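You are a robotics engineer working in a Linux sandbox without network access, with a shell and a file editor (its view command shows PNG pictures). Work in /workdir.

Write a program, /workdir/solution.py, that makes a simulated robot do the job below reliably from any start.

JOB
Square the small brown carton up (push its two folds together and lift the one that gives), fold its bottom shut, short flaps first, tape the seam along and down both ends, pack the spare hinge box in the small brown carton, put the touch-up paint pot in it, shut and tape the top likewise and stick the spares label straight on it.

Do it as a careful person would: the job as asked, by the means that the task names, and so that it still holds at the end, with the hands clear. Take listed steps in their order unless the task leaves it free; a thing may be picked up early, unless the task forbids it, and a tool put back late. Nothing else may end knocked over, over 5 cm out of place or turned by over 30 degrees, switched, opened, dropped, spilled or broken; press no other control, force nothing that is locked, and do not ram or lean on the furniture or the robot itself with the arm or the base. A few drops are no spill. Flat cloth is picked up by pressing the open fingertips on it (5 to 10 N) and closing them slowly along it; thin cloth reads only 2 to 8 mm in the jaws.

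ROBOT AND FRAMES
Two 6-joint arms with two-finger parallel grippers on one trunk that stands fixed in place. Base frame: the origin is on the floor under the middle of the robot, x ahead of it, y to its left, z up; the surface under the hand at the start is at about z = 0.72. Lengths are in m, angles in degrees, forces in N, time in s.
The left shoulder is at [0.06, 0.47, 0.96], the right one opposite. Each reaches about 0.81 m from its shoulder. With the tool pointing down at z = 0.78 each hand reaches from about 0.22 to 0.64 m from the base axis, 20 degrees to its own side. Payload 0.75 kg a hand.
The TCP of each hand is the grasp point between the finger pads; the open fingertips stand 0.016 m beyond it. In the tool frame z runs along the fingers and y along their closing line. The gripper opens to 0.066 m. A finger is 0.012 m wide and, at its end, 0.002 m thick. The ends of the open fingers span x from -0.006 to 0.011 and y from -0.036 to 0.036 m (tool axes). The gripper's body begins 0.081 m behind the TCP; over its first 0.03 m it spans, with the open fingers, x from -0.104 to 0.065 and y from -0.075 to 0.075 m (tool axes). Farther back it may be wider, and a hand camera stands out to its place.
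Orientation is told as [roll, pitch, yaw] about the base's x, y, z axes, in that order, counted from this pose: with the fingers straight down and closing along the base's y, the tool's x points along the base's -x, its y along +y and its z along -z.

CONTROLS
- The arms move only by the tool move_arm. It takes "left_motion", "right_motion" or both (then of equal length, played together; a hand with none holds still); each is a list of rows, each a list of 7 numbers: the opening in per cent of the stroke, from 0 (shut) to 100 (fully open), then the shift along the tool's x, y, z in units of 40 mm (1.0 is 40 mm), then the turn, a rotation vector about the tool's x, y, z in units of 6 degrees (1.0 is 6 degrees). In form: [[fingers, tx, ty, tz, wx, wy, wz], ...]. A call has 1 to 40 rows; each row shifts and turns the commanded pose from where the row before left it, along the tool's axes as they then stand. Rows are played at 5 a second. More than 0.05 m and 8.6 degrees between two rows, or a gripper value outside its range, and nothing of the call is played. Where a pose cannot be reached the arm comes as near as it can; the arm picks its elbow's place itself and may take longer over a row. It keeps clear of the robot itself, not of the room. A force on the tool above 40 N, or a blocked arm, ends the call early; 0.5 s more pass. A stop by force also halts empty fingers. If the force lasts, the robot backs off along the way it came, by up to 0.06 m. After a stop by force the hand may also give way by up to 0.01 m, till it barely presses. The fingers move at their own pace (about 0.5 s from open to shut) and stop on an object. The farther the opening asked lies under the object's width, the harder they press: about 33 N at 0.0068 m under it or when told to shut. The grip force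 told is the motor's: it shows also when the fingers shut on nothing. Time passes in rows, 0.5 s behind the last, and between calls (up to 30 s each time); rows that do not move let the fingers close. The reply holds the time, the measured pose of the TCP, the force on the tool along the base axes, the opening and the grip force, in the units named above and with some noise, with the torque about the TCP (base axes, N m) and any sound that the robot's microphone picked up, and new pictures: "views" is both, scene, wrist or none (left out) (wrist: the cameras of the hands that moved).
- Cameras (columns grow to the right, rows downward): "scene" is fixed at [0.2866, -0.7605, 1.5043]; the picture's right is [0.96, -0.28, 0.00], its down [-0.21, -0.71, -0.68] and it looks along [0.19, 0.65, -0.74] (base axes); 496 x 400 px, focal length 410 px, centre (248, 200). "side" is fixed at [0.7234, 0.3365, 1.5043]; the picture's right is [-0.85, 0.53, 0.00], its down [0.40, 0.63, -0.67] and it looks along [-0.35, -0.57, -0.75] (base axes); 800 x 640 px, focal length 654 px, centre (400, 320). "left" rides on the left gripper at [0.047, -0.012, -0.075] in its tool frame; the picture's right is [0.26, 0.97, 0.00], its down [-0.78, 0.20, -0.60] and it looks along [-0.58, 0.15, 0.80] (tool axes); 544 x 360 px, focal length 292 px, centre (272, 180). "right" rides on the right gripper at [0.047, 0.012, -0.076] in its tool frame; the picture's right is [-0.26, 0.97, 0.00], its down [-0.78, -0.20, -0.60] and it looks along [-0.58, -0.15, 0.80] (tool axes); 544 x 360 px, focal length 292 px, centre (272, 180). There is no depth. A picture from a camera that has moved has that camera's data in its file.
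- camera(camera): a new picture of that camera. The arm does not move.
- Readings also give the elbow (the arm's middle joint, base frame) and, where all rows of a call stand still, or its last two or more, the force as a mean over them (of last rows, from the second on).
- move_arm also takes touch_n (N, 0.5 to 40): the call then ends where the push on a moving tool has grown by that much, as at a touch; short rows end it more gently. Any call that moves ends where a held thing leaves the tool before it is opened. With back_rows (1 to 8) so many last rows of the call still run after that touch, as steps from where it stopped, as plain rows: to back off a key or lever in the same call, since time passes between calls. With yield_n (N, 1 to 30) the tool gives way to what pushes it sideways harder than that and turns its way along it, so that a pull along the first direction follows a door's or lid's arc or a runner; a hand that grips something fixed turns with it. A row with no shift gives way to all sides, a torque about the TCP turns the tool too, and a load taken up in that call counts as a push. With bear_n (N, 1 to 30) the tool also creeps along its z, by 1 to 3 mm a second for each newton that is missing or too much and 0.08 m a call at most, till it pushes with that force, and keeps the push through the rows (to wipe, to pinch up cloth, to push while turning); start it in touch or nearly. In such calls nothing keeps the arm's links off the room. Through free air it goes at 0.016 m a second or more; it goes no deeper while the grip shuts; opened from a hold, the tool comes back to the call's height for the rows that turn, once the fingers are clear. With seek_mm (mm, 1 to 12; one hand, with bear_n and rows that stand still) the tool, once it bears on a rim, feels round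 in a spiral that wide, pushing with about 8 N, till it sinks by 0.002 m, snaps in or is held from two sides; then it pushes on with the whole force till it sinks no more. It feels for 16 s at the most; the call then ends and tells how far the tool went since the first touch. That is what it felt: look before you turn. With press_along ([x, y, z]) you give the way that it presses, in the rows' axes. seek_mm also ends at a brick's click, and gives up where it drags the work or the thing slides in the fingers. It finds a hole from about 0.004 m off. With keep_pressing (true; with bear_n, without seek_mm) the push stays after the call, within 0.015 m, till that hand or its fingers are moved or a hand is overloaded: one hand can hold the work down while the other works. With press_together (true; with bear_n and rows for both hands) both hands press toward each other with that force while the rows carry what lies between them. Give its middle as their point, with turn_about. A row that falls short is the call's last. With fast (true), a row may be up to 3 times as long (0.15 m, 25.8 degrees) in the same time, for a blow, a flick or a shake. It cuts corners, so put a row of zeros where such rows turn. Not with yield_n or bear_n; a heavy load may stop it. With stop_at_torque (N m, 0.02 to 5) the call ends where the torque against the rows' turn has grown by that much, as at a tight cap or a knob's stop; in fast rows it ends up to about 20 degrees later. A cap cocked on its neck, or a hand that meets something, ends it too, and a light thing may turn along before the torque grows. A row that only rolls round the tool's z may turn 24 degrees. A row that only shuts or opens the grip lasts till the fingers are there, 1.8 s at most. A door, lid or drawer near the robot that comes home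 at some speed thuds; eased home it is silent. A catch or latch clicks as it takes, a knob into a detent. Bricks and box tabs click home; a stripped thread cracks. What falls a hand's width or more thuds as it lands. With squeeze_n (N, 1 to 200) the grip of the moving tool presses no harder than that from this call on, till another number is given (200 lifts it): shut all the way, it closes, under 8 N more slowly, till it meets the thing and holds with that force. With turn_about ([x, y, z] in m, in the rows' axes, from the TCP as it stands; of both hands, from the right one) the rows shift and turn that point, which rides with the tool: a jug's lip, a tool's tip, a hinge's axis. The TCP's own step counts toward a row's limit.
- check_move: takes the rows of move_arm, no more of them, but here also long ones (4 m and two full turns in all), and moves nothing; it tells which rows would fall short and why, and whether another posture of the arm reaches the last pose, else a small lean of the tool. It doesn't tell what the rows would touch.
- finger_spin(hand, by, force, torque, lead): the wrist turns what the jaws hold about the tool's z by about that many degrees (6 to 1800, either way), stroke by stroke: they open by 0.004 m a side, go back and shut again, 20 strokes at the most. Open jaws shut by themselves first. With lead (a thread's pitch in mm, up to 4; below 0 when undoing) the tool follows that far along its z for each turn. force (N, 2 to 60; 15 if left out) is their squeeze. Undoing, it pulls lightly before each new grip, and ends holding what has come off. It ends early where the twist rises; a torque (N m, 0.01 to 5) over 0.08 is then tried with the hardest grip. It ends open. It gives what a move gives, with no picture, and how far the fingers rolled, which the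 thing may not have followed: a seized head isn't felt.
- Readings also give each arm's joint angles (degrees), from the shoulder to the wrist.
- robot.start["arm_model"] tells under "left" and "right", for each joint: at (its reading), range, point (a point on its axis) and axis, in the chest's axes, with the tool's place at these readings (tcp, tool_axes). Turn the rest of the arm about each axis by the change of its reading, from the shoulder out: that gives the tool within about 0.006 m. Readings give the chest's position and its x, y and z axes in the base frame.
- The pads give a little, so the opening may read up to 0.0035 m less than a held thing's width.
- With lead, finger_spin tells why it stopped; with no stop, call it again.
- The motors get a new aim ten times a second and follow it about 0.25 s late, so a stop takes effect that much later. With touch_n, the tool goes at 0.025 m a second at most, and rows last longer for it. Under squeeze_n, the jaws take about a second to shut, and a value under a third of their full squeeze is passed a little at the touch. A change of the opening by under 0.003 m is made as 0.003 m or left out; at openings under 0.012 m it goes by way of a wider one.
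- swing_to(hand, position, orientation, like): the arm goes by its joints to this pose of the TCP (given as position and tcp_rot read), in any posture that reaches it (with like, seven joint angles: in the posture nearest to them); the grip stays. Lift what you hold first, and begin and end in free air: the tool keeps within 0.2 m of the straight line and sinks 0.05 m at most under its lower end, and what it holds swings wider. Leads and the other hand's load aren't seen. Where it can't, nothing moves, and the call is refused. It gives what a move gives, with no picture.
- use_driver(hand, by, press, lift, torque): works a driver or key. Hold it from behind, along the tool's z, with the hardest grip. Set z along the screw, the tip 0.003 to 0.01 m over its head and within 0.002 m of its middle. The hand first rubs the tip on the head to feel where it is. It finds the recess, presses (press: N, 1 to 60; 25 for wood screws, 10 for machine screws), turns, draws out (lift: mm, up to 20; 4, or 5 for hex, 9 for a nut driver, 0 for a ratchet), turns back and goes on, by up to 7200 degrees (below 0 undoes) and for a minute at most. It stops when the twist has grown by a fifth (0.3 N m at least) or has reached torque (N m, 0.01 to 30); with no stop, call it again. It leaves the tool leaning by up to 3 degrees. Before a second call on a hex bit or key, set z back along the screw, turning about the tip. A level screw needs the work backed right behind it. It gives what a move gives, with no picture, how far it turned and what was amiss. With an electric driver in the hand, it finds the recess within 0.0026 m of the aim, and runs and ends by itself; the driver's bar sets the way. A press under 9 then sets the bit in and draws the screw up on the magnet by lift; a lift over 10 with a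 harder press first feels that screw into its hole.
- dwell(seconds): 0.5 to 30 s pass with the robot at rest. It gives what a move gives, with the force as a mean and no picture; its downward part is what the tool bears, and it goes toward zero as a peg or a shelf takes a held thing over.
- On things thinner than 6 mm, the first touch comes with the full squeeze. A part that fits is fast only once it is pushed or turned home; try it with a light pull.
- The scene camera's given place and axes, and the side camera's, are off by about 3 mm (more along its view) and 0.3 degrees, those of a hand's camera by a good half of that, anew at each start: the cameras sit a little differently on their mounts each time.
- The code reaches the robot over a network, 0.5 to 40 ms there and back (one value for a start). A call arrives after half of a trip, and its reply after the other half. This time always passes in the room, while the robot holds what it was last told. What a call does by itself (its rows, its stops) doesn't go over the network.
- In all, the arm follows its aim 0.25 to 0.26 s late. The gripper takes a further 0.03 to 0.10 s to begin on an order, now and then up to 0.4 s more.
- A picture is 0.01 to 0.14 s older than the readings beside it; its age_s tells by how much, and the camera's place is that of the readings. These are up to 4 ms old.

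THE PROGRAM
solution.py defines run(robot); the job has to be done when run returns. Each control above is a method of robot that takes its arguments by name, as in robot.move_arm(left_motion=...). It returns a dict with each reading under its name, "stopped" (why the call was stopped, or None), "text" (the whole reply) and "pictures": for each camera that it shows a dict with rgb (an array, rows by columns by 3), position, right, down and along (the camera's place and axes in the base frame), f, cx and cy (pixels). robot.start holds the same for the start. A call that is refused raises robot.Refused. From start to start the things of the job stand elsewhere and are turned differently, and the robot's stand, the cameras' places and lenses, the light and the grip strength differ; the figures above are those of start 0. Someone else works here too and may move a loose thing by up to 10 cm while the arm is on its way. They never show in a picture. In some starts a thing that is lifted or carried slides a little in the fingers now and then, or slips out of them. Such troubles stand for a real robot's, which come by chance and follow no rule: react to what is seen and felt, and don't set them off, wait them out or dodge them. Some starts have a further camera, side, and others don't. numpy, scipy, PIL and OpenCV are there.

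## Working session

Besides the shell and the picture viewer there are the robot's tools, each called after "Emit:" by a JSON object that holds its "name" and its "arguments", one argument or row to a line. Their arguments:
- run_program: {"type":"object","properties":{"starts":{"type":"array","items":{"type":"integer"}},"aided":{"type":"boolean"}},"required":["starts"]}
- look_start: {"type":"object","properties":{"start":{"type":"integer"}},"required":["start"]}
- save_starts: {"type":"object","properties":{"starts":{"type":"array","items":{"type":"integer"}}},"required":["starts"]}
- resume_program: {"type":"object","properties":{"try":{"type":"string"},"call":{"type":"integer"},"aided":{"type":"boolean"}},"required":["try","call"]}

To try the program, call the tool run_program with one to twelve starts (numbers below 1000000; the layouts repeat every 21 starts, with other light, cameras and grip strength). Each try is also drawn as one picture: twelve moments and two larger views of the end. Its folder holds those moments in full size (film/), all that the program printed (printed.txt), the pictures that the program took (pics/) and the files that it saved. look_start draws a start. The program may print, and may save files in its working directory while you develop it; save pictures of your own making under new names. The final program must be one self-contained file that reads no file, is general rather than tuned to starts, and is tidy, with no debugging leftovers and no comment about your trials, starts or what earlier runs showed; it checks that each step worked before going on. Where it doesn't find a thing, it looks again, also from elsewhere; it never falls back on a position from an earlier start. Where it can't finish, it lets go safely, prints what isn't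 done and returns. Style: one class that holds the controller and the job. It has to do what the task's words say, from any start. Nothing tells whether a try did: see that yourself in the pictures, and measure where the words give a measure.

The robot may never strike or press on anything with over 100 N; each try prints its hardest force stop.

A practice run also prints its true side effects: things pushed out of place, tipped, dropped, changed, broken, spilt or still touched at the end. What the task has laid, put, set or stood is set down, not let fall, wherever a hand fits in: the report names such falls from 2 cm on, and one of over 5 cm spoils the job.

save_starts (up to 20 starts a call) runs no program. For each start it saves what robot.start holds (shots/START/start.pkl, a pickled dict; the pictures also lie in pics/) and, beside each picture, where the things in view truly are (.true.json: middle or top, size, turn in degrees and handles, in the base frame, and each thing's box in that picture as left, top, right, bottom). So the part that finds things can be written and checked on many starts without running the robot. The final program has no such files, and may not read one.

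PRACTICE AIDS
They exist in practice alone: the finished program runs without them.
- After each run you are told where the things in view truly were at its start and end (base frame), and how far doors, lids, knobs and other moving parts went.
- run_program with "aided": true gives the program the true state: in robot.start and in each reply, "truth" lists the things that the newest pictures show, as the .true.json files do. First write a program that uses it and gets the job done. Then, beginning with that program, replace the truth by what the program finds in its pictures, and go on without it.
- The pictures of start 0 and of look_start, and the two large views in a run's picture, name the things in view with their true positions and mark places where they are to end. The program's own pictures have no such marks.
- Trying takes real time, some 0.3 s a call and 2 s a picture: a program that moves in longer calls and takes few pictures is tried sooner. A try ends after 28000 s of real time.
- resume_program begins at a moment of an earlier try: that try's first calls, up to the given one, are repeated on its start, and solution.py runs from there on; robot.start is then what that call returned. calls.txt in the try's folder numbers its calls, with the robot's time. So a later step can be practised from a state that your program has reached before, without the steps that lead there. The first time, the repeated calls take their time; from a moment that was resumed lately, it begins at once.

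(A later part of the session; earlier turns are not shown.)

```bash
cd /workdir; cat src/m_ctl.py
```

```text
# ------------------------------------------------------------ the controller

# Spread of the unknowns: camera mount (mm, degrees), then the arm's errors as links() takes them.
ARM_SPREAD = vec(*[1.7] * 3, *[0.17] * 3, 1.2, 0.6, 0.8, 3, 2, 3, 3, 3, 2, 0.25, 0.25, 1.5, 1.5, 1.5)
ERROR_SPREAD = {'left': ARM_SPREAD, 'right': ARM_SPREAD, 'scene': vec(3, 3, 6, 0.3, 0.3, 0.3)}
# The soft joints (N m a degree) give way to a weight that the motors leave unborne (N, at a point on the tool),
# and come to rest some degrees short of their aim.
STIFFNESS = vec(1.3, 3.2, 3.2, 1.0, 1.0, 0.19)
UNBORNE = 6.0, -Z * 0.14
FRICTION = vec(0.03, 0.7, 0.48, 0.25, 0.2, 0.18)
SURVEY = {
    'left': [(63, 16, 94, -14, 58, 2), (64, 10, 81, -21, 83, -8), (22, 40, 45, 23, 110, -53),
             (29, -16, 104, 4, 72, -68), (-4, 1, 122, 79, 85, 6), (-2, 22, 83, 75, 94, 41),
             (53, 2, 106, 4, 30, 128), (52, 12, 98, 0, 72, 40)],
    'right': [(43, -15, 108, -2, 70, 91), (31, -16, 138, 48, 33, 27), (-25, 27, 75, 72, 105, 56),
              (-49, -15, 124, 61, 102, 10), (31, 47, 40, -5, 109, -29), (54, -3, 114, -55, 94, -40),
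              (-17, -33, 121, 2, 68, -97), (0, -8, 112, 0, 78, -5)],
}
# Where the hands' cameras look at the carton from. The last place serves a hand that looks alone.
SIDE_EYES = {'left': [vec(-0.1, 0.26, 0.34), vec(0.13, 0.3, 0.27)],
             'right': [vec(-0.1, -0.26, 0.34), vec(0.13, -0.24, 0.3)]}
END_EYES = {'left': [vec(-0.1, 0.26, 0.34), vec(-0.22, 0.16, 0.3), None],
            'right': [vec(-0.1, -0.26, 0.34), vec(0.22, -0.2, 0.3), None]}
PARK = vec(15, -25, 100, 0, 90, 0)
OPEN, SHUT = 100.0, 0.0
# How well a shape has to fit the pictures for the thing to count as seen.
CLEAR = 0.19
SLACK = {hand: np.zeros(3) for hand in HANDS}


class Mishap(Exception):
    """Something did not go as planned."""


class Unseen(Mishap):
    """A thing is nowhere to be seen."""


class Job:
    """Controller and job. Poses are true poses (p, R) in the base frame; the arms' errors are calibrated out."""

    def __init__(self, robot):
        self.robot = robot
        self.reply = robot.start
        self.error = {name: np.zeros(len(spread)) for name, spread in ERROR_SPREAD.items()}
        self.grip = {hand: OPEN for hand in HANDS}
        self.command, self.goal, self.trim, self.way, self.press = {}, {}, {}, {}, {}
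        self.load = {hand: (0.0, np.zeros(3)) for hand in HANDS}
        self.carried = {hand: NOTHING for hand in HANDS}
        self.point = {hand: Z * TIP for hand in HANDS}
        self.held = {hand: None for hand in HANDS}
        self.unsure = set()
        # The things: their places, their bulk, and the poses that set them down where they were taken from.
        self.things, self.blocks, self.way_back, self.doubted = {}, {}, {}, None
        self.lie, self.packed, self.spare_place = {name: name for name in THINGS}, set(), None
        self.gun_home, self.gun_astray, self.in_hand, self.passes = None, False, inverse(GUN_GRASP), 0
        self.flip, self.label_laid, self.aside = 1, False, 0.0
        # The carton: flaps holds the folds of its upper ones; the right, near, left and far one.
        self.lying, self.place, self.shear, self.rim, self.flaps = True, np.zeros(3), 2.0, HIGH_RIM, np.zeros(4)
        self.views, self.doubts = [], []
        for hand in HANDS:
            self.start_from_reading(hand)

    # ----- readings

    def call(self, control, **arguments):
        try:
            reply = getattr(self.robot, control)(**arguments)
        except self.robot.Refused as why:
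            raise Mishap(why) from why
        if 'left_position' in reply:
            self.reply = reply
        return reply

    def joints(self, hand):
        return np.delete(np.array(self.reply[hand + '_joint angles'], float), 2)

    def read_pose(self, hand):
        turn = Rotation.from_euler('xyz', self.reply[hand + '_tcp_rot'], degrees=True).as_matrix()
        return np.array(self.reply[hand + '_position'], float), turn @ DOWN

    def pose(self, hand):
        """Where the tool truly is."""
        return corrected(hand, self.joints(hand), self.error[hand][6:], *self.read_pose(hand))

    def aim(self, hand):
        """Where the tool was last sent."""
        return fk(hand, self.goal[hand], self.error[hand][6:])

    def opening(self, hand):
        return self.reply[hand + '_opening']

    def force(self, hand):
        return np.array(self.reply[hand + '_wrist_force'], float)

    def start_from_reading(self, hand):
        """Rows are steps from the last command, which after a stop is known only roughly."""
        self.unsure.add(hand)
        self.command[hand] = self.read_pose(hand)
        self.goal[hand] = self.joints(hand)
        self.trim[hand] = np.zeros(6)
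        self.way[hand] = np.zeros(6)
        self.press[hand] = np.zeros(3)

    def take_stop(self, hands):
        """Goes on from where a call has fallen short. Only a flap that leaves the fingers is no mishap."""
        why = self.reply['stopped'] or ''
        for hand in HANDS if why else hands:
            self.start_from_reading(hand)
        if 'left the tool' in why:
            hand = 'left' if 'left hand' in why else 'right' if 'right hand' in why else list(hands)[0]
            why = self.held[hand] and self.lose(hand)
        if why:
            raise Mishap(why)

    def lose(self, hand):
        """Notes that a thing has fallen from a hand, and puts that into words."""
        name = self.held[hand]
        if name in self.things:
            self.things[name] = vec(*placed_balls(self.pose(hand), self.carried[hand])[0, :2], self.things[name][2])
        self.release(hand)
        return f'the {name} has slipped out of the fingers'

    def release(self, hand):
        """Notes that a hand is empty again."""
        name, self.held[hand] = self.held[hand], None
        self.load[hand], self.carried[hand], self.point[hand] = (0.0, np.zeros(3)), NOTHING, Z * TIP
        if name in self.things:
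            self.note(name, self.things[name])

    def send(self, hand, q):
        """Gives a hand in free air its command as a whole pose, in the posture of the joint readings q."""
        way = np.clip(self.way[hand] + (q - self.goal[hand]) / 0.3, -1, 1)
        p, R = fk(hand, q + self.lead(hand, q, np.zeros(3)) + FRICTION * way)
        turn = Rotation.from_matrix(R @ DOWN).as_euler('xyz', degrees=True)
        try:
            reply = self.call('swing_to', hand=hand, position=p.tolist(), orientation=turn.tolist(),
                              like=np.insert(q, 2, 0).tolist())
        except Mishap:
            return False
        if reply['stopped'] or np.abs(self.joints(hand) - q).max() > 20:
            self.take_stop([hand])
            return False
        self.command[hand], self.goal[hand], self.way[hand] = (p, R), q, way
        self.unsure.discard(hand)
        return True

    # ----- motion

    def solve(self, hand, pose, near=None):
        q = ik(hand, pose[0], pose[1], self.goal[hand] if near is None else near, self.error[hand][6:])
        if q is None or joint_margin(q) < 1:
            raise Mishap(f'the {hand} hand cannot reach {np.round(pose[0], 3)} {q if q is None else q.round()}')
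        return q

    def follow(self, lines, near, speed):
        """Joint rows {hand: q} from near along straight lines {hand: (pose, pose)}, the hands in step; they end
        with None where a pose is out of reach. Rows get shorter where a nearly straight wrist has to spin."""
        full = 1 / max(self.steps(*line, speed) for line in lines.values())
        rows, done, step = [near], 0.0, full
        while done < 1 - 1e-6:
            share = min(done + step, 1)
            row = {hand: ik(hand, *between(*line, share), rows[-1][hand], self.error[hand][6:]) for hand, line in lines.items()}
            if any(q is None for q in row.values()):
                return rows[1:] + [None]
            if step > full / 7 and max(np.abs(q - rows[-1][hand]).max() for hand, q in row.items()) > 22:
                step /= 2
            else:
                rows, done, step = rows + [row], share, min(2 * step, full)
        return rows[1:]

    def room(self, hand, q, poses):
        """How freely, in degrees, the joints go from q through these poses; below 1 where they cannot."""
        path = [q]
        for line in zip([fk(hand, q, self.error[hand][6:])] + poses, poses):
            rows = self.follow({hand: line}, {hand: path[-1]}, 1.0)
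            if rows[-1] is None:
                return -99
            path += [row[hand] for row in rows]
        return min(min(joint_margin(q), 2 + abs(q[4]), 75 - np.abs(q - last).max()) for last, q in zip([q] + path, path))

    def posture(self, hand, poses):
        """Joint readings for the first pose, in a wrist posture that lasts through the others."""
        choices = [ik(hand, *poses[0], q, self.error[hand][6:]) for q in ik_all(hand, *poses[0])]
        choices = [(self.room(hand, q, poses[1:]), q) for q in choices if q is not None]
        if not choices or max(room for room, q in choices) < 1:
            raise Mishap(f'the {hand} hand cannot reach {np.round(poses[0][0], 3)} {[(round(r), q.round()) for r, q in choices]}')
        return max(choices, key=lambda c: min(c[0], 15) - np.abs(c[1] - self.goal[hand]).max() / 30)[1]

    def best_way(self, hand, ways, blocks, like):
        """Of some (merit, poses), the one that the arm follows most freely and clear of some blocks, in a posture
        near to like. Tells the joint readings at its start, too."""
        choices = []
        for merit, way in ways:
            gap = min(gap_to_blocks(balls_at(pose), blocks) for pose in way)
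            for q in ik_all(hand, *way[0]):
                freedom = min(self.room(hand, q, way[1:]), 12) - np.abs(q - like)[3:].max() / 100
                choices.append((merit + freedom + 600 * min(gap, 0.01) + 200 * min(self.clearance(hand, q), 0.02), q, way))
        if not choices:
            raise Mishap(f'the {hand} hand cannot reach the work')
        _, q, way = max(choices, key=lambda choice: choice[0])
        return self.solve(hand, way[0], q), way

    @staticmethod
    def steps(a, b, speed):
        """How many rows the way from pose a to pose b takes; at speed 1 a row is 30 mm or 6.5 degrees."""
        return max(1, int(np.ceil(max(norm(b[0] - a[0]) / 0.03, angle_between(a[1], b[1]) / 6.5) / speed - 1e-3)))

    def by_joints(self, hand, q_from, q_to, speed=1.0):
        poses = [fk(hand, q_from + (q_to - q_from) * k / 8) for k in range(9)]
        pace = max(max(norm(b[0] - a[0]) / 0.03, angle_between(a[1], b[1]) / 6.5) for a, b in zip(poses, poses[1:]))
        n = max(1, int(np.ceil(max(pace * 8, np.abs(q_to - q_from).max() / 10) / speed)))
        return [q_from + (q_to - q_from) * k / n for k in range(1, n + 1)]

    def by_lines(self, stops, speed=1.0):
        """Joint rows along straight lines through the poses of stops {hand: poses}, the hands in step."""
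        rows, now = [{hand: self.goal[hand] for hand in stops}], {hand: self.aim(hand) for hand in stops}
        for leg in range(max(len(poses) for poses in stops.values())):
            to = {hand: poses[min(leg, len(poses) - 1)] for hand, poses in stops.items()}
            rows += self.follow({hand: (now[hand], to[hand]) for hand in stops}, rows[-1], speed)
            if rows[-1] is None or any(joint_margin(q) < 1 or np.abs(q - last[hand]).max() > 75
                                       for last, row in zip(rows, rows[1:]) for hand, q in row.items()):
                raise Mishap(f'a pose is out of reach {[(h, p[0].round(3), rows[-2][h].round()) for h, p in to.items()]}')
            now = to
        return {hand: [row[hand] for row in rows[1:]] for hand in stops}

    def lead(self, hand, q, press):
        """How far the soft joints must be aimed ahead to bear their load and to press (N, tool axes)."""
        torques = sum(joint_torques(hand, q, Z * weight, centre) for weight, centre in (UNBORNE, self.load[hand]) if weight)
        if press.any():
            torques += joint_torques(hand, q, fk(hand, q)[1] @ press, self.point[hand])
        return torques / STIFFNESS + self.trim[hand]

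    def pushing(self, hand, direction):
        """How hard a hand pushes in a direction: what it was told, less what its joints have spent by running past
        their goal. The joints with the least friction count most."""
        levers = joint_torques(hand, self.goal[hand], direction, self.point[hand])
        weights = levers / (STIFFNESS * (FRICTION + 0.05)) ** 2
        spent = STIFFNESS * (self.joints(hand) - self.goal[hand])
        return direction @ self.aim(hand)[1] @ self.press[hand] - weights @ spent / (weights @ levers)

    def play(self, rows, grip=None, press=None, rest=0, gradually=False, **options):
        """Plays joint rows {hand: [q]}, aiming ahead of sag and friction. Tells whether they all ran.

        press {hand: force in the tool's axes} is reached over the first rows and lasts till it is changed.
        grip {hand: per cent} is asked for at once, or gradually over the rows.
        """
        before, grip_before = dict(self.press), dict(self.grip)
        self.grip.update(grip or {})
        self.press.update(press or {})
        count = max(len(qs) for qs in rows.values()) + rest
        motions, states = {}, {}
        for hand, qs in rows.items():
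            (p0, R0), q0, way = self.command[hand], self.goal[hand], self.way[hand]
            motions[hand], states[hand] = [], []
            for k, q in enumerate(list(qs) + [qs[-1] if len(qs) else q0] * (count - len(qs))):
                way = np.clip(way + (q - q0) / 0.3, -1, 1)
                force = before[hand] + (self.press[hand] - before[hand]) * min(1, (k + 1) / min(count, 4))
                p, R = fk(hand, q + self.lead(hand, q, force) + FRICTION * way) if len(qs) else (p0, R0)
                shift, turn = R0.T @ (p - p0), np.degrees(log_rot(R0.T @ R))
                shift, turn = shift * min(1, 0.049 / (norm(shift) + 1e-9)), turn * min(1, 8.5 / (norm(turn) + 1e-9))
                fingers = np.interp(k + 1, [0, len(qs) if gradually else 1], [grip_before[hand], self.grip[hand]])
                motions[hand].append([float(fingers), *(shift / 0.04).tolist(), *(turn / 6).tolist()])
                p0, R0, q0 = p0 + R0 @ shift, R0 @ rotvec(np.radians(turn)), q
                states[hand].append(((p0, R0), q0, way))
        for first in range(0, count, 40):
            last = min(first + 40, count) - 1
            for hand in rows:
                self.command[hand], self.goal[hand], self.way[hand] = states[hand][last]
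            reply = self.call('move_arm', **{hand + '_motion': motions[hand][first:last + 1] for hand in rows},
                              **options)
            if reply['stopped'] or 'out of reach' in reply['text']:
                self.take_stop(rows)
                return False
        for hand in rows:
            if np.abs(self.goal[hand] - self.joints(hand)).max() > 20:  # the wrist has taken another posture
                self.goal[hand] = self.solve(hand, self.aim(hand), self.joints(hand))
        return True

    def move(self, speed=1.0, left=None, right=None, push=None, **options):
        """Moves one hand or both along straight lines; each is given a pose or a list of poses.

        push {hand: force in the base's axes} is what the hands press with from now on.
        """
        stops = {hand: way if isinstance(way, list) else [way]
                 for hand, way in zip(HANDS, (left, right)) if way is not None}
        for hand in push or {}:
            stops.setdefault(hand, [self.aim(hand)])
        press = {hand: stops[hand][-1][1].T @ force for hand, force in (push or {}).items()}
        return self.play(self.by_lines(stops, speed), press=press, **options)

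    def stay(self, **push):
        """Hands in touch stay where they have got to, and press with just the given force."""
        for hand in push:
            self.goal[hand], self.way[hand], self.trim[hand] = self.joints(hand), np.zeros(6), np.zeros(6)
        return self.move(push=push, rest=1)

    def shift(self, hand, step, speed=1.0, **options):
        p, R = self.aim(hand)
        return self.move(speed, **{hand: (p + step, R)}, **options)

    def swing(self, left=None, right=None, speed=1.0, **options):
        """Moves one hand or both by their joints, in free air: to joint readings, to a pose,
        or to the first of a list of poses that are to follow."""
        rows = {}
        for hand, to in zip(HANDS, (left, right)):
            if to is not None:
                self.trim[hand] = np.zeros(6)
                q = to if isinstance(to, np.ndarray) else self.posture(hand, to if isinstance(to, list) else [to])
                rows[hand] = self.by_joints(hand, self.goal[hand], q, speed)
        return self.play(rows, **options)

    def balls(self, hand, q):
        return arm_balls(hand, q, self.error[hand][6:], np.vstack([hand_balls(0.066), self.carried[hand]]))

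    def obstacles(self, *but):
        return [one for name, blocks in self.blocks.items() if name not in but for one in blocks]

    def clearance(self, hand, q, other=None):
        """The least gap between this arm at joint readings q and the room, the things and the other arm."""
        other_hand = HANDS[hand == 'left']
        balls = self.balls(hand, q)
        return min(gap_to_blocks(balls, FIXTURES + self.obstacles()),
                   gap_between(balls, self.balls(other_hand, self.goal[other_hand] if other is None else other)))

    def twist(self, hand, q):
        """The torque of a load about the closing line. Only above zero does the gripper's body stop it from turning."""
        weight, centre = self.load[hand]
        return weight * np.cross(centre, fk(hand, q)[1][2])[1]

    def route(self, hand, q_to):
        """Joint readings by way of which the arm gets to q_to with room to spare; or None."""
        q_from = self.goal[hand]
        ends = [(q, self.clearance(hand, q)) for q in (q_from, q_to)]
        least_twist = min(self.twist(hand, q_from), self.twist(hand, q_to), 0) - 0.06

        def free(a, b):
            n = int(np.abs(b - a).max() / 4) + 2
            for k in sorted(range(1, n), key=lambda k: k % 4):
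                q = a + (b - a) * k / n
                need = min([0.03] + [gap - 0.004 + 0.001 * np.abs(q - end).max() for end, gap in ends])
                if self.clearance(hand, q) < need or self.twist(hand, q) < least_twist:
                    return False
            return True

        def raised(q, by):
            return np.clip(q + vec(-0.4 * by * np.sign(q[0]), -by, 0, 0, 0, 0), JOINT_LOW + 2, JOINT_HIGH - 2)

        detours = [[]] + [[raised((q_from + q_to) / 2, by)] for by in (10, 20, 35)]
        detours += [[raised(q_from, by), raised(q_to, by)] for by in (10, 20, 35, 50)]
        detours += [[vec(*PARK[:3], *q_from[3:]), vec(*PARK[:3], *q_to[3:])],
                    [raised(q_from, 20), vec(*PARK[:3], *q_from[3:]), vec(*PARK[:3], *q_to[3:]), raised(q_to, 20)]]
        random = np.random.default_rng(0)
        detours += [[raised(q + random.normal(size=6) * vec(12, 8, 15, 25, 25, 25), 20) for q in (q_from, q_to)]
                    for _ in range(150)]
        for way in detours:
            stops = [q_from]
            for q in way + [q_to]:
                a = stops[-1]
                if a[4] * q[4] < 0:  # the wrist passes its straight posture with the other joints at rest
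                    middle = a + (q - a) * a[4] / (a[4] - q[4])
                    stops += [middle + vec(0, 0, 0, 0, bend * np.sign(a[4]), 0) for bend in (14, -18)]
                stops.append(q)
            if all(free(a, b) for a, b in zip(stops, stops[1:])):
                return stops
        return None

    def take_route(self, hand, stops, speed, **options):
        """Goes through the joint readings of a route. Tells whether the arm got to its end."""
        rows = []
        for a, b in zip(stops, stops[1:]):
            if a[4] * b[4] > 0:
                rows += self.by_joints(hand, a, b, speed)
            elif self.play({hand: rows or [a]}, **options):
                self.send(hand, b)
                rows = list(np.linspace(self.goal[hand], b, 5)[1:])
            else:
                return False
        return self.play({hand: rows}, **options) and np.abs(self.goal[hand] - stops[-1]).max() < 1

    def travel(self, left=None, right=None, speed=1.2, grip=None, **options):
        """Like swing, but round whatever is in the way; one arm after the other."""
        targets = {hand: to if isinstance(to, np.ndarray) else self.posture(hand, to if isinstance(to, list) else [to])
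                   for hand, to in zip(HANDS, (left, right)) if to is not None}
        for hand in sorted(targets, key=lambda hand: -self.clearance(hand, targets[hand])):
            fingers = {hand: (grip or {}).get(hand, self.grip[hand])}
            for _ in range(3):
                self.trim[hand] = np.zeros(6)
                stops = self.route(hand, targets[hand])
                if stops is None:
                    raise Mishap(f'the {hand} arm finds no free way')
                if self.take_route(hand, stops, speed, grip=fingers, **options):
                    break
            else:
                raise Mishap(f'the {hand} arm does not get to its place')
            if hand in self.unsure:
                self.send(hand, targets[hand])

    def settle(self, *hands, within=0.0015):
        """Makes up for what the soft joints lag behind their goal. For use in free air."""
        for _ in range(3):
            off = [hand for hand in hands if norm(self.pose(hand)[0] - self.aim(hand)[0]) > within
                   or angle_between(self.pose(hand)[1], self.aim(hand)[1]) > 1.0]
            if not off:
                break
            for hand in off:
                lag = np.clip(self.goal[hand] - self.joints(hand), -2, 2)
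                lag[np.abs(lag) < 0.08] = 0
                self.trim[hand] = np.clip(self.trim[hand] + 0.9 * lag, -2, 2)
                self.way[hand] = np.clip(self.way[hand] + lag / 0.3, -1, 1)
            self.play({hand: [self.goal[hand]] for hand in off}, rest=1)

    def fingers(self, left=None, right=None, **options):
        grip = {hand: value for hand, value in zip(HANDS, (left, right)) if value is not None}
        self.play({hand: [] for hand in grip}, grip=grip, rest=3, **options)

    def let_go(self, *hands):
        self.fingers(**{hand: OPEN for hand in hands})
        self.move(0.7, **{hand: backed(self.aim(hand), 0.06) for hand in hands})

    def withdraw(self, *hands):
        """Takes hands up and out of the way."""
        self.travel(**{hand: vec(*PARK[:3], *self.goal[hand][3:]) for hand in hands})

    # ----- cameras

    def placed(self, view):
        view['p'], view['R'] = camera_pose(view, self.error[view['name']])
        return view

    def look(self, name):
        picture = self.call('camera', camera=name)['pictures'][name]
        return self.placed(make_view(name, picture, *((self.joints(name), self.opening(name)) if name in HANDS else ())))

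    def survey(self):
        """Pictures of the table from many postures of both arms."""
        views = []
        for k, (left, right) in enumerate(zip(SURVEY['left'], SURVEY['right'])):
            self.swing(vec(*left), vec(*right), speed=1.2, rest=2)
            views += [self.look(hand) for hand in HANDS]
            if k == 3:
                views.append(self.look('scene'))
        return views

    def calibrate(self, views):
        """Finds the errors of the arms and cameras that make the pictures agree with each other."""
        names = list(ERROR_SPREAD)
        spread = np.concatenate([ERROR_SPREAD[name] for name in names])
        cuts = np.cumsum([len(ERROR_SPREAD[name]) for name in names])[:-1]
        pairs = [(a, b, *match(a, b, 50)) for a, b in itertools.combinations(views, 2)]
        pairs = [pair for pair in pairs if len(pair[2]) >= 6]

        def residuals(x):
            self.error = dict(zip(names, np.split(x, cuts)))
            for view in views:
                self.placed(view)
            return np.concatenate([epipolar_error(a, b, rays(a, pa), rays(b, pb)) for a, b, pa, pb in pairs])

        x = np.concatenate([self.error[name] for name in names])
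        for scale in (20, 10, 5, 2.5, 1.5, 1, 1):
            r = residuals(x)
            jacobian = np.array([(residuals(x + e * 1e-3) - r) / 1e-3 for e in np.eye(len(x))]).T
            step = np.zeros(len(x))
            for _ in range(8):
                weight = 1 / (1 + ((r + jacobian @ step) / scale) ** 2) ** 2 / max(scale, 1.5) ** 2
                step = -np.linalg.solve(jacobian.T @ (jacobian * weight[:, None]) + np.diag(spread ** -2.0),
                                        jacobian.T @ (weight * r) + x / spread ** 2)
            x = x + step
        return int(np.sum(np.abs(residuals(x)) < 1.5))
```

```bash
cd /workdir; cat src/n_find.py src/t_job.py
```

```text
    # ----- finding things

    def vantage(self, hand, eye, target):
        """Joint readings that put the hand's camera at eye, looking at target; or None."""
        mount, turn = CAMERA_MOUNT[hand]
        choices = []
        for roll in range(0, 360, 15):
            R = frame(target - eye, x=rot(Z, roll) @ X) @ turn.T
            choices += [q for q in ik_all(hand, eye - R @ mount, R)
                        if joint_margin(q) > 6 and q[2] > 55 and abs(q[4]) > 15]
        choices.sort(key=lambda q: abs(q[3]) + abs(q[5]) / 2 + 60 * (q[4] < 0))
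        return next((q for q in choices if self.clearance(hand, q) > 0.04), None)

    def look_at(self, target, eyes):
        """Pictures of a point: eyes {hand: [where its camera goes, from the point]}, and the scene camera's."""
        views = []
        for k in range(max(len(offsets) for offsets in eyes.values())):
            hands = []
            for hand, offsets in eyes.items():
                q = self.vantage(hand, target + offsets[k], target) if k < len(offsets) else None
                if q is not None:
                    self.travel(**{hand: q}, grip={hand: OPEN}, rest=2)
                    hands.append(hand)
            views += [self.look(name) for name in hands + ['scene'] * (k == 0)]
        return views

    def look_around(self, hands):
        """Pictures of the whole table from high up."""
        eyes = {hand: [vec(-0.17, side * 0.1, 0.42), vec(-0.03, side * 0.24, 0.38)]
                for hand, side in zip(HANDS, (1, -1)) if hand in hands}
        return [view for y in (0.1, -0.2, -0.5) for view in self.look_at(vec(0.47, y, TABLE), eyes)]

    def see_all(self):
        """Calibrates the arms and cameras, and finds the flat carton and the other things."""
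        views = self.survey()
        self.calibrate(views)
        for more in range(3):
            views += self.look_around(HANDS) if more else []
            missing = [] if self.find_flat_carton(views) else ['carton']
            for name in [name for name in THINGS if name not in self.things]:
                place, quality = fit_thing(name, views)
                if quality > CLEAR:
                    self.note(name, place)
                elif name != 'leaflet' or not more:
                    missing.append(name)
            if not missing:
                self.spare_place = self.things['box']
                return
        raise Mishap('not to be seen: ' + ', '.join(missing))

    def find_flat_carton(self, views):
        """Finds the flat carton, and shifts the calibrated frame up or down until it lies on the table."""
        def shape(x):
            return posed(carton_shape(lying_panels(x[:3], self.shear)), (Z * (x[3] + 0.0012), np.eye(3)))

        x = fit(views, shape, (*ALL_OVER[0], 0, 0), (*ALL_OVER[1], 48, 0), (0.012, 0.012, 4, 0.006))[0]
        x, quality = fit(views, shape, x, (0.006, 0.006, 1, 0.008), (0.003, 0.003, 1, 0.002))
        if quality < 0.13:
            return False
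        down = -Z * x[3] * 1000
        for hand in HANDS:
            self.error[hand][12:15] += down
        self.error['scene'][:3] += down @ next(view['R0'] for view in views if view['name'] == 'scene')
        for view in views:
            self.placed(view)
        self.place = x[:3]
        self.note_carton()
        return True

    def pick_out(self, name, views, near):
        """Notes where and how a thing lies if it shows in some pictures, and tells whether it does."""
        fits = {lie: fit_thing(lie, views, near) for lie in SHAPES if lie.startswith(name)}
        lie = max(fits, key=lambda lie: fits[lie][1] * (1.1 if lie == name else 1))
        if fits[lie][1] > CLEAR:
            self.lie[name] = lie
            self.note(name, fits[lie][0])
        return fits[lie][1] > CLEAR

    def shows_inside(self, name):
        """Looks into the open carton for the box or the pot."""
        views = self.look_at(at(self.place, height=0.03), dict(right=[vec(-0.09, 0, 0.33), vec(0.05, 0, 0.33)]))
        return self.pick_out(name, [view for view in views if view['name'] == 'right'], self.place)

    def find(self, name, hand):
        """Looks for a thing from above where it was last seen, failing that in the carton and all over the table."""
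        near, side = self.things[name], 1 if hand == 'left' else -1
        views = self.look_at(at(near, height=0.03), {hand: [vec(-0.1, 0, 0.3), vec(-0.02, side * 0.16, 0.27)]})
        if not (self.pick_out(name, views, near) or name in SIZES and self.shows_inside(name)
                or self.pick_out(name, views + self.look_around([hand]), None)):
            raise Unseen(f'the {name} is not to be seen')
        return self.things[name]

    def still_there(self, name, hand):
        """A last look before a grasp. Where that is unclear, the thing has to be found at the same place again."""
        place, doubted = self.things[name], self.doubted
        quality = fit([self.look(hand)], lambda x: shape_at(self.lie[name], x), place, (0.008, 0.008, 0), (0.004, 0.004, 2))[1]
        self.doubted = None if quality > 0.23 else place
        return quality > 0.23 or doubted is not None and norm(at(place) - at(doubted)) < 0.008

    def fit_carton(self, views, spans):
        """The carton's place and shear within spans of its last place, and how well it shows there."""
        def shape(x):
            return carton_shape(lying_panels(x[:3], x[3]) if self.lying else standing_panels(x[:3], self.rim, self.flaps, x[3]))
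        shear, span, step = (52, 50, 5) if self.lying else (90, 12, 6)
        return fit(views, shape, (*self.place, shear), (*spans, span), (0.012, 0.012, 4, step))

    def see_carton(self, *hands, eyes=SIDE_EYES):
        """Looks at the carton with the free hands: its place, its shear and its flaps."""
        self.note_carton()
        target = at(self.place, 0, -0.06 * cosd(self.shear) if self.lying else 0, self.height() * 0.6)
        views = self.look_at(target, {hand: eyes[hand][:None if len(hands) < 2 else -1] for hand in hands})
        near, wide = self.fit_carton(views, (0.024, 0.024, 8)), self.fit_carton(views, (*MOVED, 24))
        x, quality = wide if wide[1] > 1.25 * near[1] else near
        if quality < (0.22 if self.lying else 0.15):
            views += self.look_around(hands)
            x, quality = self.fit_carton(views, (0.24, 0.3, 48 if self.lying else 88))
            if quality < 0.1:
                raise Unseen('the carton is not to be seen')
        self.place, self.shear, self.views = x[:3], x[3], views
        for k in range(0 if self.lying else 4):
            if k % 2 == 0 or self.flaps[k] < 85 or self.flaps[::2].max() < 20:
                fold, quality = flap_fold(views, self.place, self.rim, self.flaps, self.shear, k)
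                if quality > 0.2 and (k % 2 or self.flaps[k] < 85) or quality > 0.24 and fold < 62:
                    self.flaps[k] = fold
        self.note_carton()
        for name in {'box', 'pot', 'gun'} & set(self.blocks):
            place, quality = fit_thing(self.lie[name], views, self.things[name])
            if quality > 0.22 and norm(at(place) - at(self.things[name])) > 0.02:
                self.note(name, place)

    def is_at(self, place, distance, turn, along=None):
        """Whether the carton is near a place; along its heading, it may be allowed another distance."""
        off = rot(Z, -place[2]) @ (at(self.place) - at(place))
        return norm(off / (along or distance, distance, 1)) < 1 and abs(self.place[2] - place[2]) < turn

    def is_inside(self, place):
        return (np.abs(rot(Z, -self.place[2]) @ (at(place) - at(self.place))) < (LONG / 2, SHORT / 2, 1)).all()

    def height(self):
        """The height of the carton's highest edge above the table."""
        if self.lying:
            return SHORT * sind(self.shear) + 2 * CARD
        return self.rim + CARD + FLAP * max(0.0, cosd(self.flaps).max())

    def note_carton(self):
        """Enters the carton among the obstacles."""
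        height = self.height()
        if self.lying:
            skew = SHORT * cosd(self.shear)
            middle, size = at(self.place, 0, -skew / 2, height / 2), (WALL + 2 * FLAP, LONG + abs(skew), height)
        else:
            middle, size = at(self.place, 0, 0, height / 2), (LONG + 2 * CARD, SHORT + 2 * CARD, height)
        self.blocks['carton'] = [block(middle, size, self.place[2])]

    def note(self, name, place):
        """Enters a thing's place, and the thing among the obstacles."""
        self.things[name] = place
        self.blocks[name] = [block(at(place, *middle), size, place[2]) for middle, size in BULK[self.lie[name]]]

    def gap(self, balls):
        """The least gap between some balls and the robot's stand or the things, the carton aside."""
        return gap_to_blocks(np.vstack(balls), FIXTURES[1:] + self.obstacles('carton'))

    def roomiest(self, best, bulk, xs, ys, headings, spare_reach=None):
        """The place near the best one, give or take xs, ys and headings, where the balls bulk(place) have room
        and the elbows have spare_reach(place) degrees to spare."""
        def merit(place):
            gaps = [self.gap([balls]) for balls in bulk(place)] + ([spare_reach(place) / 1000] if spare_reach else [])
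            gaps = np.minimum(gaps, 0.02)
            return gaps.min() + 0.3 * gaps.mean() - 0.04 * norm((place - best) * vec(1, 1, 0.003))
        return max((best + step for step in itertools.product(xs, ys, headings)), key=merit)

    # ----- the job

    def back_off(self, hand):
        """Eases a hand off, opens it unless it carries something, and takes it clear."""
        with suppress(Mishap):
            self.stay(**{hand: np.zeros(3)})
            if not self.held[hand] and self.opening(hand) > 0.0012:
                self.fingers(**{hand: OPEN}, squeeze_n=200)
        for step in (Z * 0.04 if self.held[hand] else Z * 0.015 - self.aim(hand)[1][:, 2] * 0.04, Z * 0.07, Z * 0.07):
            if self.clearance(hand, self.goal[hand]) < 0.03:
                with suppress(Mishap):
                    self.shift(hand, step, 0.5)

    def recover(self):
        """After a mishap: takes the hands clear, empties the right one and sees how the carton stands."""
        for hand in HANDS:
            self.back_off(hand)
        if self.held['right']:
            self.put_back('right')
        free = [hand for hand in HANDS if not self.held[hand]]
        self.see_carton(*free)
        if self.flaps[::2].max() > 85 and not any(self.taped_at(along) for along in (-0.08, 0, 0.08)):
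            self.flaps[::2] = np.minimum(self.flaps[::2], 45)
            self.see_carton(*free)

    def persist(self, step, *arguments):
        """Does a step, going on from what is seen after each mishap."""
        for _ in range(5):
            try:
                return step(*arguments)
            except Mishap as why:
                print(f'Going on after a mishap: {why}.')
                self.recover()
        return step(*arguments)

    def work(self):
        steps = [('squaring the carton up', self.square_up),
                 ('standing it bottom up', self.stand_up),
                 ('shutting and taping its bottom', self.shut_and_tape),
                 ('turning it over', self.turn_over),
                 ('packing the hinge box', self.pack, 'box'),
                 ('packing the paint pot', self.pack, 'pot'),
                 ('shutting and taping its top', self.shut_and_tape),
                 ('sticking the label on', self.stick_label),
                 ('putting the tape gun back', self.tidy_gun)]
        try:
            self.see_all()
            while steps:
                self.persist(*steps[0][1:])
                steps.pop(0)
        except Mishap as why:
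            print(f'Giving up: {why}.')
        for hand in HANDS:
            self.back_off(hand)
        for hand in HANDS:
            with suppress(Mishap):
                if self.held[hand]:
                    self.put_back(hand)
                self.withdraw(hand)
        for step in steps:
            print(f'Not done: {step[0]}.')
        for doubt in self.doubts:
            print(f'In doubt: {doubt}.')
        if not steps:
            print('The carton is packed, taped and labelled.')


def run(robot):
    Job(robot).work()
```

```bash
cd /workdir; cat src/d_shapes.py src/e_fit.py
```

```text
# ------------------------------------------------------------------ the carton

# A place on the table is (x, y, heading). The lying carton's is the middle of the wall that it lies on,
# heading from its bottom to its top; the standing carton's is its middle, heading along its seam.
LONG, SHORT, WALL, CARD, FLAP = 0.24, 0.17, 0.101, 0.0035, 0.085
END = LONG / 2 + CARD
# How high the walls reach when the carton stands on its open flaps, and on its shut bottom.
HIGH_RIM, LOW_RIM = 0.1865, 0.103


def axes(place):
    a = vec(cosd(place[2]), sind(place[2]), 0)
    return a, np.cross(Z, a)


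def at(place, along=0.0, across=0.0, height=0.0):
    a, b = axes(place)
    return vec(place[0], place[1], TABLE + height) + a * along + b * across


def moved(place, along=0.0, across=0.0):
    return vec(*at(place, along, across)[:2], place[2])


def tube_panels(middle, R, shear, flaps):
    """The carton's walls and flaps as (corner, side, side), in the middle of the card's thickness.

    R's x runs along the tube, its y along the first long wall, its z from that wall's middle into the tube.
    flaps: for both ends, how far each wall's flap is folded in.
    """
    slant = vec(0, -cosd(shear), sind(shear)) * SHORT
    corners = [Y * LONG / 2, -Y * LONG / 2, -Y * LONG / 2 + slant, Y * LONG / 2 + slant]
    panels = []
    for k in range(4):
        start, side = corners[k], corners[(k + 1) % 4] - corners[k]
        run = unit(side)
        out = np.cross(X, run)
        start = start + out * CARD / 2
        panels.append((start - X * WALL / 2, side, X * WALL))
        for end, folds in zip((-1, 1), flaps):
            hinge = start + run * 0.001 + X * end * (WALL / 2 - CARD * (k % 2))
            panels.append((hinge, side - run * 0.002, (X * end * cosd(folds[k]) - out * sind(folds[k])) * FLAP))
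    panels = np.array(panels) @ R.T
    panels[:, 0] += middle
    return panels


def lying_panels(place, shear):
    return tube_panels(at(place, height=CARD), rot(Z, place[2]), shear, np.zeros((2, 4)))


def standing_panels(place, rim, flaps, shear=90.0):
    """flaps: how far the upper ones are folded in; the right, near, left and far one."""
    a, b = axes(place)
    middle = at(place, SHORT / 2 * cosd(shear), -SHORT / 2 * sind(shear), rim - WALL / 2)
    return tube_panels(middle, frame(b, x=Z), shear, (np.full(4, 90.0 if rim < WALL + FLAP / 2 else 0.0), flaps))


def balls_on(panels, radius=0.002):
    """Small balls all over some panels."""
    grid = np.array([(1, u, v) for u in np.linspace(0, 1, 6) for v in (0, 0.5, 1)])
    points = (grid @ panels).reshape(-1, 3)
    return np.column_stack([points, np.full(len(points), radius)])


# ------------------------------------------------------------------ hand poses

def fingertip(point, R, x=0.0, y=0.0):
    """The pose that puts the fingers' end, at (x, y) in the tool's axes, on a point."""
    return point - R @ vec(x, y, TIP), R


def leaning(toward, tilt):
    """Tool axes for a hand that points down and leans toward a side, its camera on that side."""
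    return frame(-Z * cosd(tilt) - unit(toward) * sind(tilt), x=toward)


def shifted(pose, step):
    return pose[0] + step, pose[1]


def backed(pose, by):
    return shifted(pose, -pose[1][:, 2] * by)


def both(poses, change, *arguments):
    return {hand: change(pose, *arguments) for hand, pose in poses.items()}


def ways(*stops):
    """Each hand's list of poses, from a list of {hand: pose}."""
    return {hand: [stop[hand] for stop in stops] for hand in stops[0]}


def places_between(start, end, n):
    return [start + (end - start) * k / n for k in range(n + 1)]


def balls_at(pose, opening=0.066):
    return placed_balls(pose, hand_balls(opening))


# The ways in which the contents may come to rest, and their sizes then. The fingers close on the second.
SIZES = {'box': (0.085, 0.052, 0.042), 'box on its side': (0.085, 0.042, 0.052), 'box on its end': (0.042, 0.052, 0.085),
         'pot': (0.05, 0.051, 0.056), 'pot on its side': (0.056, 0.05, 0.052)}
# The things as blocks (middle, size) in the axes of their places.
BULK = {
    **{lie: [((0, 0, size[2] / 2), size)] for lie, size in SIZES.items()},
    'gun': [((0, 0, 0.029), (0.1, 0.108, 0.058)), ((0.079, -0.044, 0.029), (0.08, 0.055, 0.058)),
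            ((-0.121, -0.027, 0.025), (0.137, 0.022, 0.05))],
    'feeder': [((0, 0.0264, 0.0375), (0.12, 0.118, 0.075)), ((0, -0.045, 0.075), (0.076, 0.026, 0.004))],
    'leaflet': [((0, 0.0125 * k, 0.033 + 0.066 * k), (0.42, 0.193 - 0.025 * k, 0.066)) for k in range(4)],
}


# The tape gun's axes, from the middle of its roll: x away from its handle, y away from its roller, z up as it lies.
GUN_HEIGHT = 0.029
ROLLER, ROLLER_RADIUS = vec(0.105, -0.059, 0), 0.013
GUN_GRASP = vec(-0.082, -0.027, -0.006), frame([sind(38), 0, -cosd(38)], y=-Y)
HANDLE = np.array([(x, y, 0.0165) for x, y in ((-0.125, -0.037), (-0.06, -0.037), (-0.06, -0.017), (-0.125, -0.017))])
GUN_BALLS = np.array([(0, 0, 0, 0.06), (0.105, -0.059, 0, 0.03), (0.064, -0.039, 0, 0.03),
                      (-0.166, -0.027, 0, 0.025), (-0.096, -0.027, 0, 0.025)])
NOTHING = np.zeros((0, 4))


def compose(outer, inner):
    return outer[0] + outer[1] @ inner[0], outer[1] @ inner[1]


def inverse(pose):
    return -pose[1].T @ pose[0], pose[1].T


def placed_balls(pose, balls):
    return np.column_stack([pose[0] + balls[:, :3] @ pose[1].T, balls[:, 3]])


def gun_at(place, along, height, slope):
    """The gun's pose with its roller over the seam, its body rising by slope degrees from the near end."""
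    a = axes(place)[0]
    x, y = a * cosd(slope) - Z * sind(slope), a * sind(slope) + Z * cosd(slope)
    R = np.column_stack([x, y, np.cross(x, y)])
    return at(place, along, 0, height) - R @ ROLLER, R


# ------------------------------------------------------------------ fitting shapes to pictures

# A shape is (edges, panels): the segments that show as edges, and the parallelograms that may hide them.
TURNS = 12
CHANNELS = np.array([(1 / 3, 1 / 3, 1 / 3), (1.5, -1.5, 0), (0, 1, -1)], np.float32)


def edge_maps(view, level):
    """For each direction, how much more like a straight edge each pixel is than its surroundings.
    The picture is halved level times."""
    if ('edges', level) not in view:
        rgb, free = view['rgb'].astype(np.float32), cv2.erode(view['free'], np.ones((5, 5)))
        for _ in range(level):
            rgb, free = cv2.pyrDown(rgb), free[::2, ::2]
        smooth = cv2.GaussianBlur(cv2.transform(np.log(rgb + 20), CHANNELS), (0, 0), 0.6)
        gx, gy = cv2.Sobel(smooth, -1, 1, 0), cv2.Sobel(smooth, -1, 0, 1)
        v, u = np.mgrid[-5:6, -5:6]
        maps = []
        for k in range(TURNS):
            c, s = float(cosd(180 * k / TURNS)), float(sind(180 * k / TURNS))
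            streak = np.exp(-((u * c + v * s) / 3.8) ** 2 - ((v * c - u * s) / 0.8) ** 2)
            across = cv2.filter2D(gy * c - gx * s, -1, streak / streak.sum())
            maps.append(cv2.GaussianBlur(cv2.transform(across * across, np.ones((1, 3))), (0, 0), 1.2))
        strongest = np.max(maps, axis=0)
        scale = cv2.dilate(strongest, np.ones((5, 5))) + 8 * np.percentile(strongest[free > 0], 30) + 1e-4
        maps = [m / scale for m in maps]
        maps = np.array([(m - cv2.blur(m, (15, 15))) * free * 127 for m in maps]).astype(np.int8)
        view['edges', level] = np.pad(maps, ((0, 0), (1, 1), (1, 1))), np.pad(free, 1)
    return view['edges', level]


def pieces(edges, length):
    """The edges cut into pieces: their middles, and their spans from end to end."""
    spans = edges[:, 1] - edges[:, 0]
    counts = np.maximum(np.round(np.linalg.norm(spans, axis=1) / length), 1).astype(int)
    which = np.repeat(np.arange(len(edges)), counts)
    share = (np.arange(len(which)) - (np.cumsum(counts) - counts)[which] + 0.5) / counts[which]
    return edges[which, 0] + spans[which] * share[:, None], spans[which] / counts[which, None]


def in_sight(eye, points, panels):
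    """Which points no panel hides from an eye."""
    normals = np.cross(panels[:, 1], panels[:, 2])
    normals /= np.linalg.norm(normals, axis=1, keepdims=True)
    own_axes = np.linalg.inv(np.stack([panels[:, 1], panels[:, 2], normals], axis=1))
    start, ends = (eye - panels[:, :1]) @ own_axes, (points - panels[:, :1]) @ own_axes
    behind = (start[..., 2] * ends[..., 2] < 0) & (np.abs(ends[..., 2]) > 0.0015)
    hits = start + (ends - start) * (start[..., 2] / np.where(behind, start[..., 2] - ends[..., 2], 1))[..., None]
    return ~(behind & (np.abs(hits[..., :2] - 0.5).max(-1) < 0.5)).any(0)


def support(views, shape, shifts, blur):
    """How well the pictures show a shape's edges, within about blur metres, at each of some shifts;
    and how much of the edges is in view there."""
    edges, panels = shape
    scores, amounts = np.zeros(len(shifts)), np.zeros(len(shifts))
    for view in views:
        pixel = np.percentile(np.linalg.norm(edges - view['p'], axis=2), 20) / view['f']
        middles, spans = pieces(edges, max(8 * pixel, 1.5 * blur))
        seen = in_sight(view['p'], middles, panels) & ((middles - view['p']) @ view['R'][:, 2] > 0.03)
        if not seen.any():
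            continue
        points = middles[seen]
        runs = project(view, points + spans[seen] / 2) - project(view, points - spans[seen] / 2)
        turns = np.round(np.arctan2(runs[:, 1], runs[:, 0]) / np.pi * TURNS).astype(int) % TURNS
        weights = np.float32(np.minimum(np.hypot(*runs.T), 20))
        level = int(np.clip(np.round(np.log2(blur / pixel / 2.6)), 0, 3))
        maps, free = edge_maps(view, level)
        d = np.float32((points - view['p']) @ view['R']) + np.float32(shifts @ view['R'])[:, None]
        zoom = np.float32(view['f'] / 2 ** level) / np.maximum(d[..., 2], 0.01)
        u, v = (np.clip(d[..., k] * zoom + np.float32(view['c'][k] / 2 ** level + 1.5), 0, free.shape[1 - k] - 1)
                .astype(np.int32) for k in (0, 1))
        scores += maps[turns, v, u] @ weights / 127
        amounts += free[v, u] @ weights
    return scores, amounts


def fit(views, shape_of, guess, spans, steps, plane=(X, Y)):
    """The numbers within guess +- spans at which a shape fits the pictures best, and how well: 1 is perfect.
    The first two numbers shift the shape along the plane's axes."""
    def scan(centre, spans, steps):
        ranges = [np.arange(-round(span / step), round(span / step) + 1) * step for span, step in zip(spans, steps)]
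        shifts, found = np.array(list(itertools.product(*ranges[:2]))), []
        for rest in itertools.product(*ranges[2:]):
            scores, amounts = support(views, shape_of(centre + (0, 0, *rest)), shifts @ np.array(plane), steps[0])
            k = scores.argmax()
            found.append((scores[k], centre + (*shifts[k], *rest), scores[k] / (amounts[k] + 100)))
        return sorted(found, key=lambda one: -one[0])

    def refined(one, fractions):
        for fraction in fractions:
            one = scan(one[1], steps * fraction * (2, 2, *[1] * (len(steps) - 2)), steps * fraction)[0]
        return one

    steps, starts = np.array(steps, float), []
    for one in scan(np.array(guess, float), spans, steps):
        if len(starts) < 4 and all((np.abs(one[1] - other[1]) > 1.5 * steps).any() for other in starts):
            starts.append(one)
    best = max((refined(one, (1 / 2, 1 / 3)) for one in starts), key=lambda one: one[0])
    return refined(best, (1 / 4, 1 / 8, 1 / 8))[1:]


def rims(panels):
    """The four edges of each panel: the one at its corner and first side, the opposite one, and the two others."""
    corners = np.array([(1, 0, 0), (1, 1, 0), (1, 0, 1), (1, 1, 1)]) @ panels
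    return corners[:, [(0, 1), (2, 3), (0, 2), (1, 3)]]


def carton_shape(panels):
    """The walls' creases, the flaps' free edges but for a shut seam, and the creases of the flaps that are folded."""
    edges = rims(panels).reshape(4, 3, 4, 2, 3)
    walls, flaps = panels[::3], panels.reshape(4, 3, 3, 3)[:, 1:]
    folded = np.abs(np.einsum('ki,kfi->kf', walls[:, 2], flaps[:, :, 2])) < WALL * FLAP * cosd(20)
    seam = folded[0] & folded[2] & np.array([True, False, True, False])[:, None]
    return np.vstack([edges[:, 0, 2], edges[:, 1:, 2:].reshape(-1, 2, 3), edges[:, 1:, 1][~seam], edges[:, 1:, 0][folded]]), panels


def flap_fold(views, place, rim, flaps, shear, k):
    """How far the standing carton's upper flap k is folded in, and how well its edges show."""
    def trial(fold, blur):
        panels = standing_panels(place, rim, np.where(np.arange(4) == k, fold, flaps), shear)
        scores, amounts = support(views, (rims(panels[[3 * k + 2]])[0, 1:], panels), np.zeros((1, 3)), blur)
        return scores[0], fold, scores[0] / (amounts[0] + 100)
    rough = max(trial(fold, 0.005) for fold in range(-21, 140 if k % 2 else 100, 3))[1]
    return max(trial(fold, 0.002) for fold in range(rough - 3, rough + 4))[1:]


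def cuboid(middle, size):
    corner, sides = np.array(middle) - np.array(size) / 2, np.diag(size)
    panels = np.array([(corner + far * sides[k], sides[k - 1], sides[k - 2]) for k in range(3) for far in (0, 1)])
    return rims(panels)[:, :2].reshape(-1, 2, 3), panels


def drum(x, y, radius, *heights, n=24):
    """An upright cylinder with a circle at each of the heights."""
    ring = np.array([(x + radius * cosd(a), y + radius * sind(a), 0) for a in np.linspace(0, 360, n + 1)])
    low, high = Z * (min(heights) - 0.001), Z * max(heights)
    edges = [(a + Z * height, b + Z * height) for a, b in zip(ring, ring[1:]) for height in heights]
    ring = ring[::n // 12]
    panels = [(a + low, b - a, high - low) for a, b in zip(ring, ring[1:])]
    panels += [(a + high, b - a, c - a) for a, b, c in zip(ring, ring[1:], ring[7:])]
    return np.array(edges), np.array(panels)


def joined(*shapes):
    return tuple(np.vstack(parts) for parts in zip(*shapes))


def posed(shape, pose):
    panels = shape[1] @ pose[1].T
    panels[:, 0] += pose[0]
    return shape[0] @ pose[1].T + pose[0], panels


def sheet_of(corner, side, other_side):
    panels = np.array([(corner, side, other_side)])
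    return rims(panels)[0], panels


# The things in the axes of their places, from the table up. The pot on its side heads toward its lid.
POT = joined(drum(0, 0, 0.026, 0.043, 0.056), drum(0, 0, 0.024, 0))
POT_FLANKS = np.array([[(0, y, 0), (0, y, 0.056)] for y in (-0.025, 0.025)]), np.zeros((0, 3, 3))
SHAPES = {
    **{lie: cuboid(*BULK[lie][0]) for lie in SIZES if lie.startswith('box')},
    'pot': POT,
    'pot on its side': posed(joined(POT, POT_FLANKS), (vec(-0.028, 0, 0.0255), rot(Y, 90))),
    'gun': joined(drum(0, 0, 0.054, 0.006, 0.054, n=48), drum(0, 0, 0.0375, 0.054),
                  sheet_of((-0.1865, -0.037, 0.046), X * 0.123, Y * 0.02), drum(0.104, -0.06, 0.012, 0.056, n=12)),
    'feeder': joined(sheet_of((-0.038, -0.057, 0.075), X * 0.076, Y * 0.114), cuboid((0, 0.028, 0.036), (0.11, 0.11, 0.072))),
    'leaflet': sheet_of((-0.21, -0.0965, 0.002), X * 0.42, vec(0, 0.134, 0.263)),
}
LABEL = sheet_of((-0.057, -0.038, 0), X * 0.114, Y * 0.076)
THINGS = ('box', 'pot', 'gun', 'feeder', 'leaflet')
# How far a thing may be turned: at first, and between two looks; and in what steps that is tried.
TURNED = {'box': (90, 90, 15), 'box on its side': (90, 90, 15), 'box on its end': (90, 90, 15), 'pot': (0, 0, 1),
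          'pot on its side': (180, 180, 20), 'gun': (180, 48, 8), 'feeder': (180, 48, 12), 'leaflet': (48, 0, 4)}
ALL_OVER, MOVED = ((0.56, -0.26), (0.3, 0.54)), (0.132, 0.132)


def shape_at(lie, place):
    return posed(SHAPES[lie], (at(place), rot(Z, place[2])))


def fit_thing(lie, views, near=None):
    """Where a thing shows best in some pictures, near a place or anywhere on the table, and how well."""
    first, later, step = TURNED[lie]
    guess, spans = ((*ALL_OVER[0], -90), (*ALL_OVER[1], first)) if near is None else (near, (*MOVED, later))
    return fit(views, lambda place: shape_at(lie, place), guess, spans, (0.012, 0.012, step))


def red_outline(view):
    """The pixels round the largest red patch of a picture, but for those on the picture's border."""
    red, green, blue = np.moveaxis(np.log(cv2.GaussianBlur(view['rgb'].astype(np.float32), (0, 0), 1.2) + 12), 2, 0)
    mask = cv2.morphologyEx(np.uint8(red - green - np.abs(green - blue) > 0.38), cv2.MORPH_OPEN, np.ones((15, 15)))
    outlines = cv2.findContours(mask, cv2.RETR_EXTERNAL, cv2.CHAIN_APPROX_NONE)[0]
    outline = max(outlines, key=cv2.contourArea, default=np.zeros((0, 1, 2)))[:, 0]
    return outline[(outline[:, 1] > 0) & (outline[:, 1] < len(mask) - 1)]


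def snapped(view, pixels, normals, reach):
    """Pixels moved along their normals, by up to reach, onto the steepest step in the picture."""
    offsets, rgb = np.arange(-reach, reach + 0.1, 0.25), cv2.GaussianBlur(view['rgb'].astype(np.float32), (0, 0), 0.8)
    lines = [(pixels + normals[:, ::-1] * (-aside, aside))[:, None] + normals[:, None] * offsets[:, None]
             for aside in (-3, -1.5, 0, 1.5, 3)]
    profiles = sum(cv2.remap(rgb, np.float32(line), None, cv2.INTER_CUBIC) for line in lines)
    k = np.linalg.norm(profiles[:, 4:] - profiles[:, :-4], axis=2).argmax(1) + 2
    return (pixels + normals * offsets[k, None])[(k > 2) & (k < len(offsets) - 3)]


def gun_in_hand(view, tool):
    """The gun's pose in the tool's axes, from its red handle between the fingers; or None.
    It may have turned about the closing line, and slid."""
    def in_hand(x):
        return compose((vec(x[0], x[3], x[1]), rot(Y, x[2])), inverse(GUN_GRASP))

    def beyond(x):
        """How far each pixel of the outline lies outside the handle's sides and end, and their normals."""
        p, R = compose(tool, in_hand(x))
        corners = project(view, p + HANDLE @ R.T)
        normals = np.array([unit((b - a)[::-1] * (-1, 1)) for a, b in zip(corners, corners[1:])])
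        return np.einsum('pki,ki->pk', outline[:, None] - corners[:3], normals), normals

    def misses(x):
        return np.concatenate([beyond(x)[0].max(1), x / spread])

    outline, x, spread = red_outline(view), vec(0, 0, -6, 0), vec(0.01, 0.01, 10, 0.002)
    for scales, reach in (((20, 4, 1.5), 6), ((2, 0.7), 3), ((2, 0.7), 0)):
        for scale in scales:
            x = least_squares(misses, x, x_scale=spread, loss='cauchy', f_scale=scale).x
        out, normals = beyond(x)
        if np.sum(np.abs(out.max(1)) < 3) < 150:
            return None
        if reach:
            normals, straight = normals[out.argmax(1)], np.sort(out, axis=1)[:, 1] < -12
            outline = snapped(view, (outline - normals * out.max(1)[:, None])[straight], normals[straight], reach)
    return in_hand(x)


def colour_at(view, points, panels):
    """The middling colour of some points in a picture, as logarithms; not a number unless most are in view."""
    pixels = np.round(project(view, points)).astype(int)
    seen = in_sight(view['p'], points, panels) & (pixels >= 0).all(1) & (pixels < view['free'].shape[::-1]).all(1)
    u, v = pixels[seen].T
    colours = view['rgb'][v, u][view['free'][v, u] > 0]
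    return np.log(np.median(colours, axis=0) + 4) if len(colours) > 0.6 * len(points) else np.full(3, np.nan)


def tape_shows(views, pose, panels):
    """How much more orange a face of the carton is on both sides of the seam than farther from it.
    The pose lies on the seam, with its y across it and its z out of the face."""
    patch = np.array([(x, y, 0) for x in (-0.004, 0, 0.004) for y in (-0.002, 0, 0.002)])
    gains = [0.0]
    for view in views:
        if pose[1][:, 2] @ unit(view['p'] - pose[0]) > 0.2:
            orange = np.array([colour_at(view, pose[0] + (patch + Y * y) @ pose[1].T, panels) @ (1, 0, -1)
                               for y in (-0.007, 0.007, -0.055, 0.055)])
            gains.append(orange[:2].min() - np.fmin(*orange[2:]))
    return np.nanmax(gains)
```

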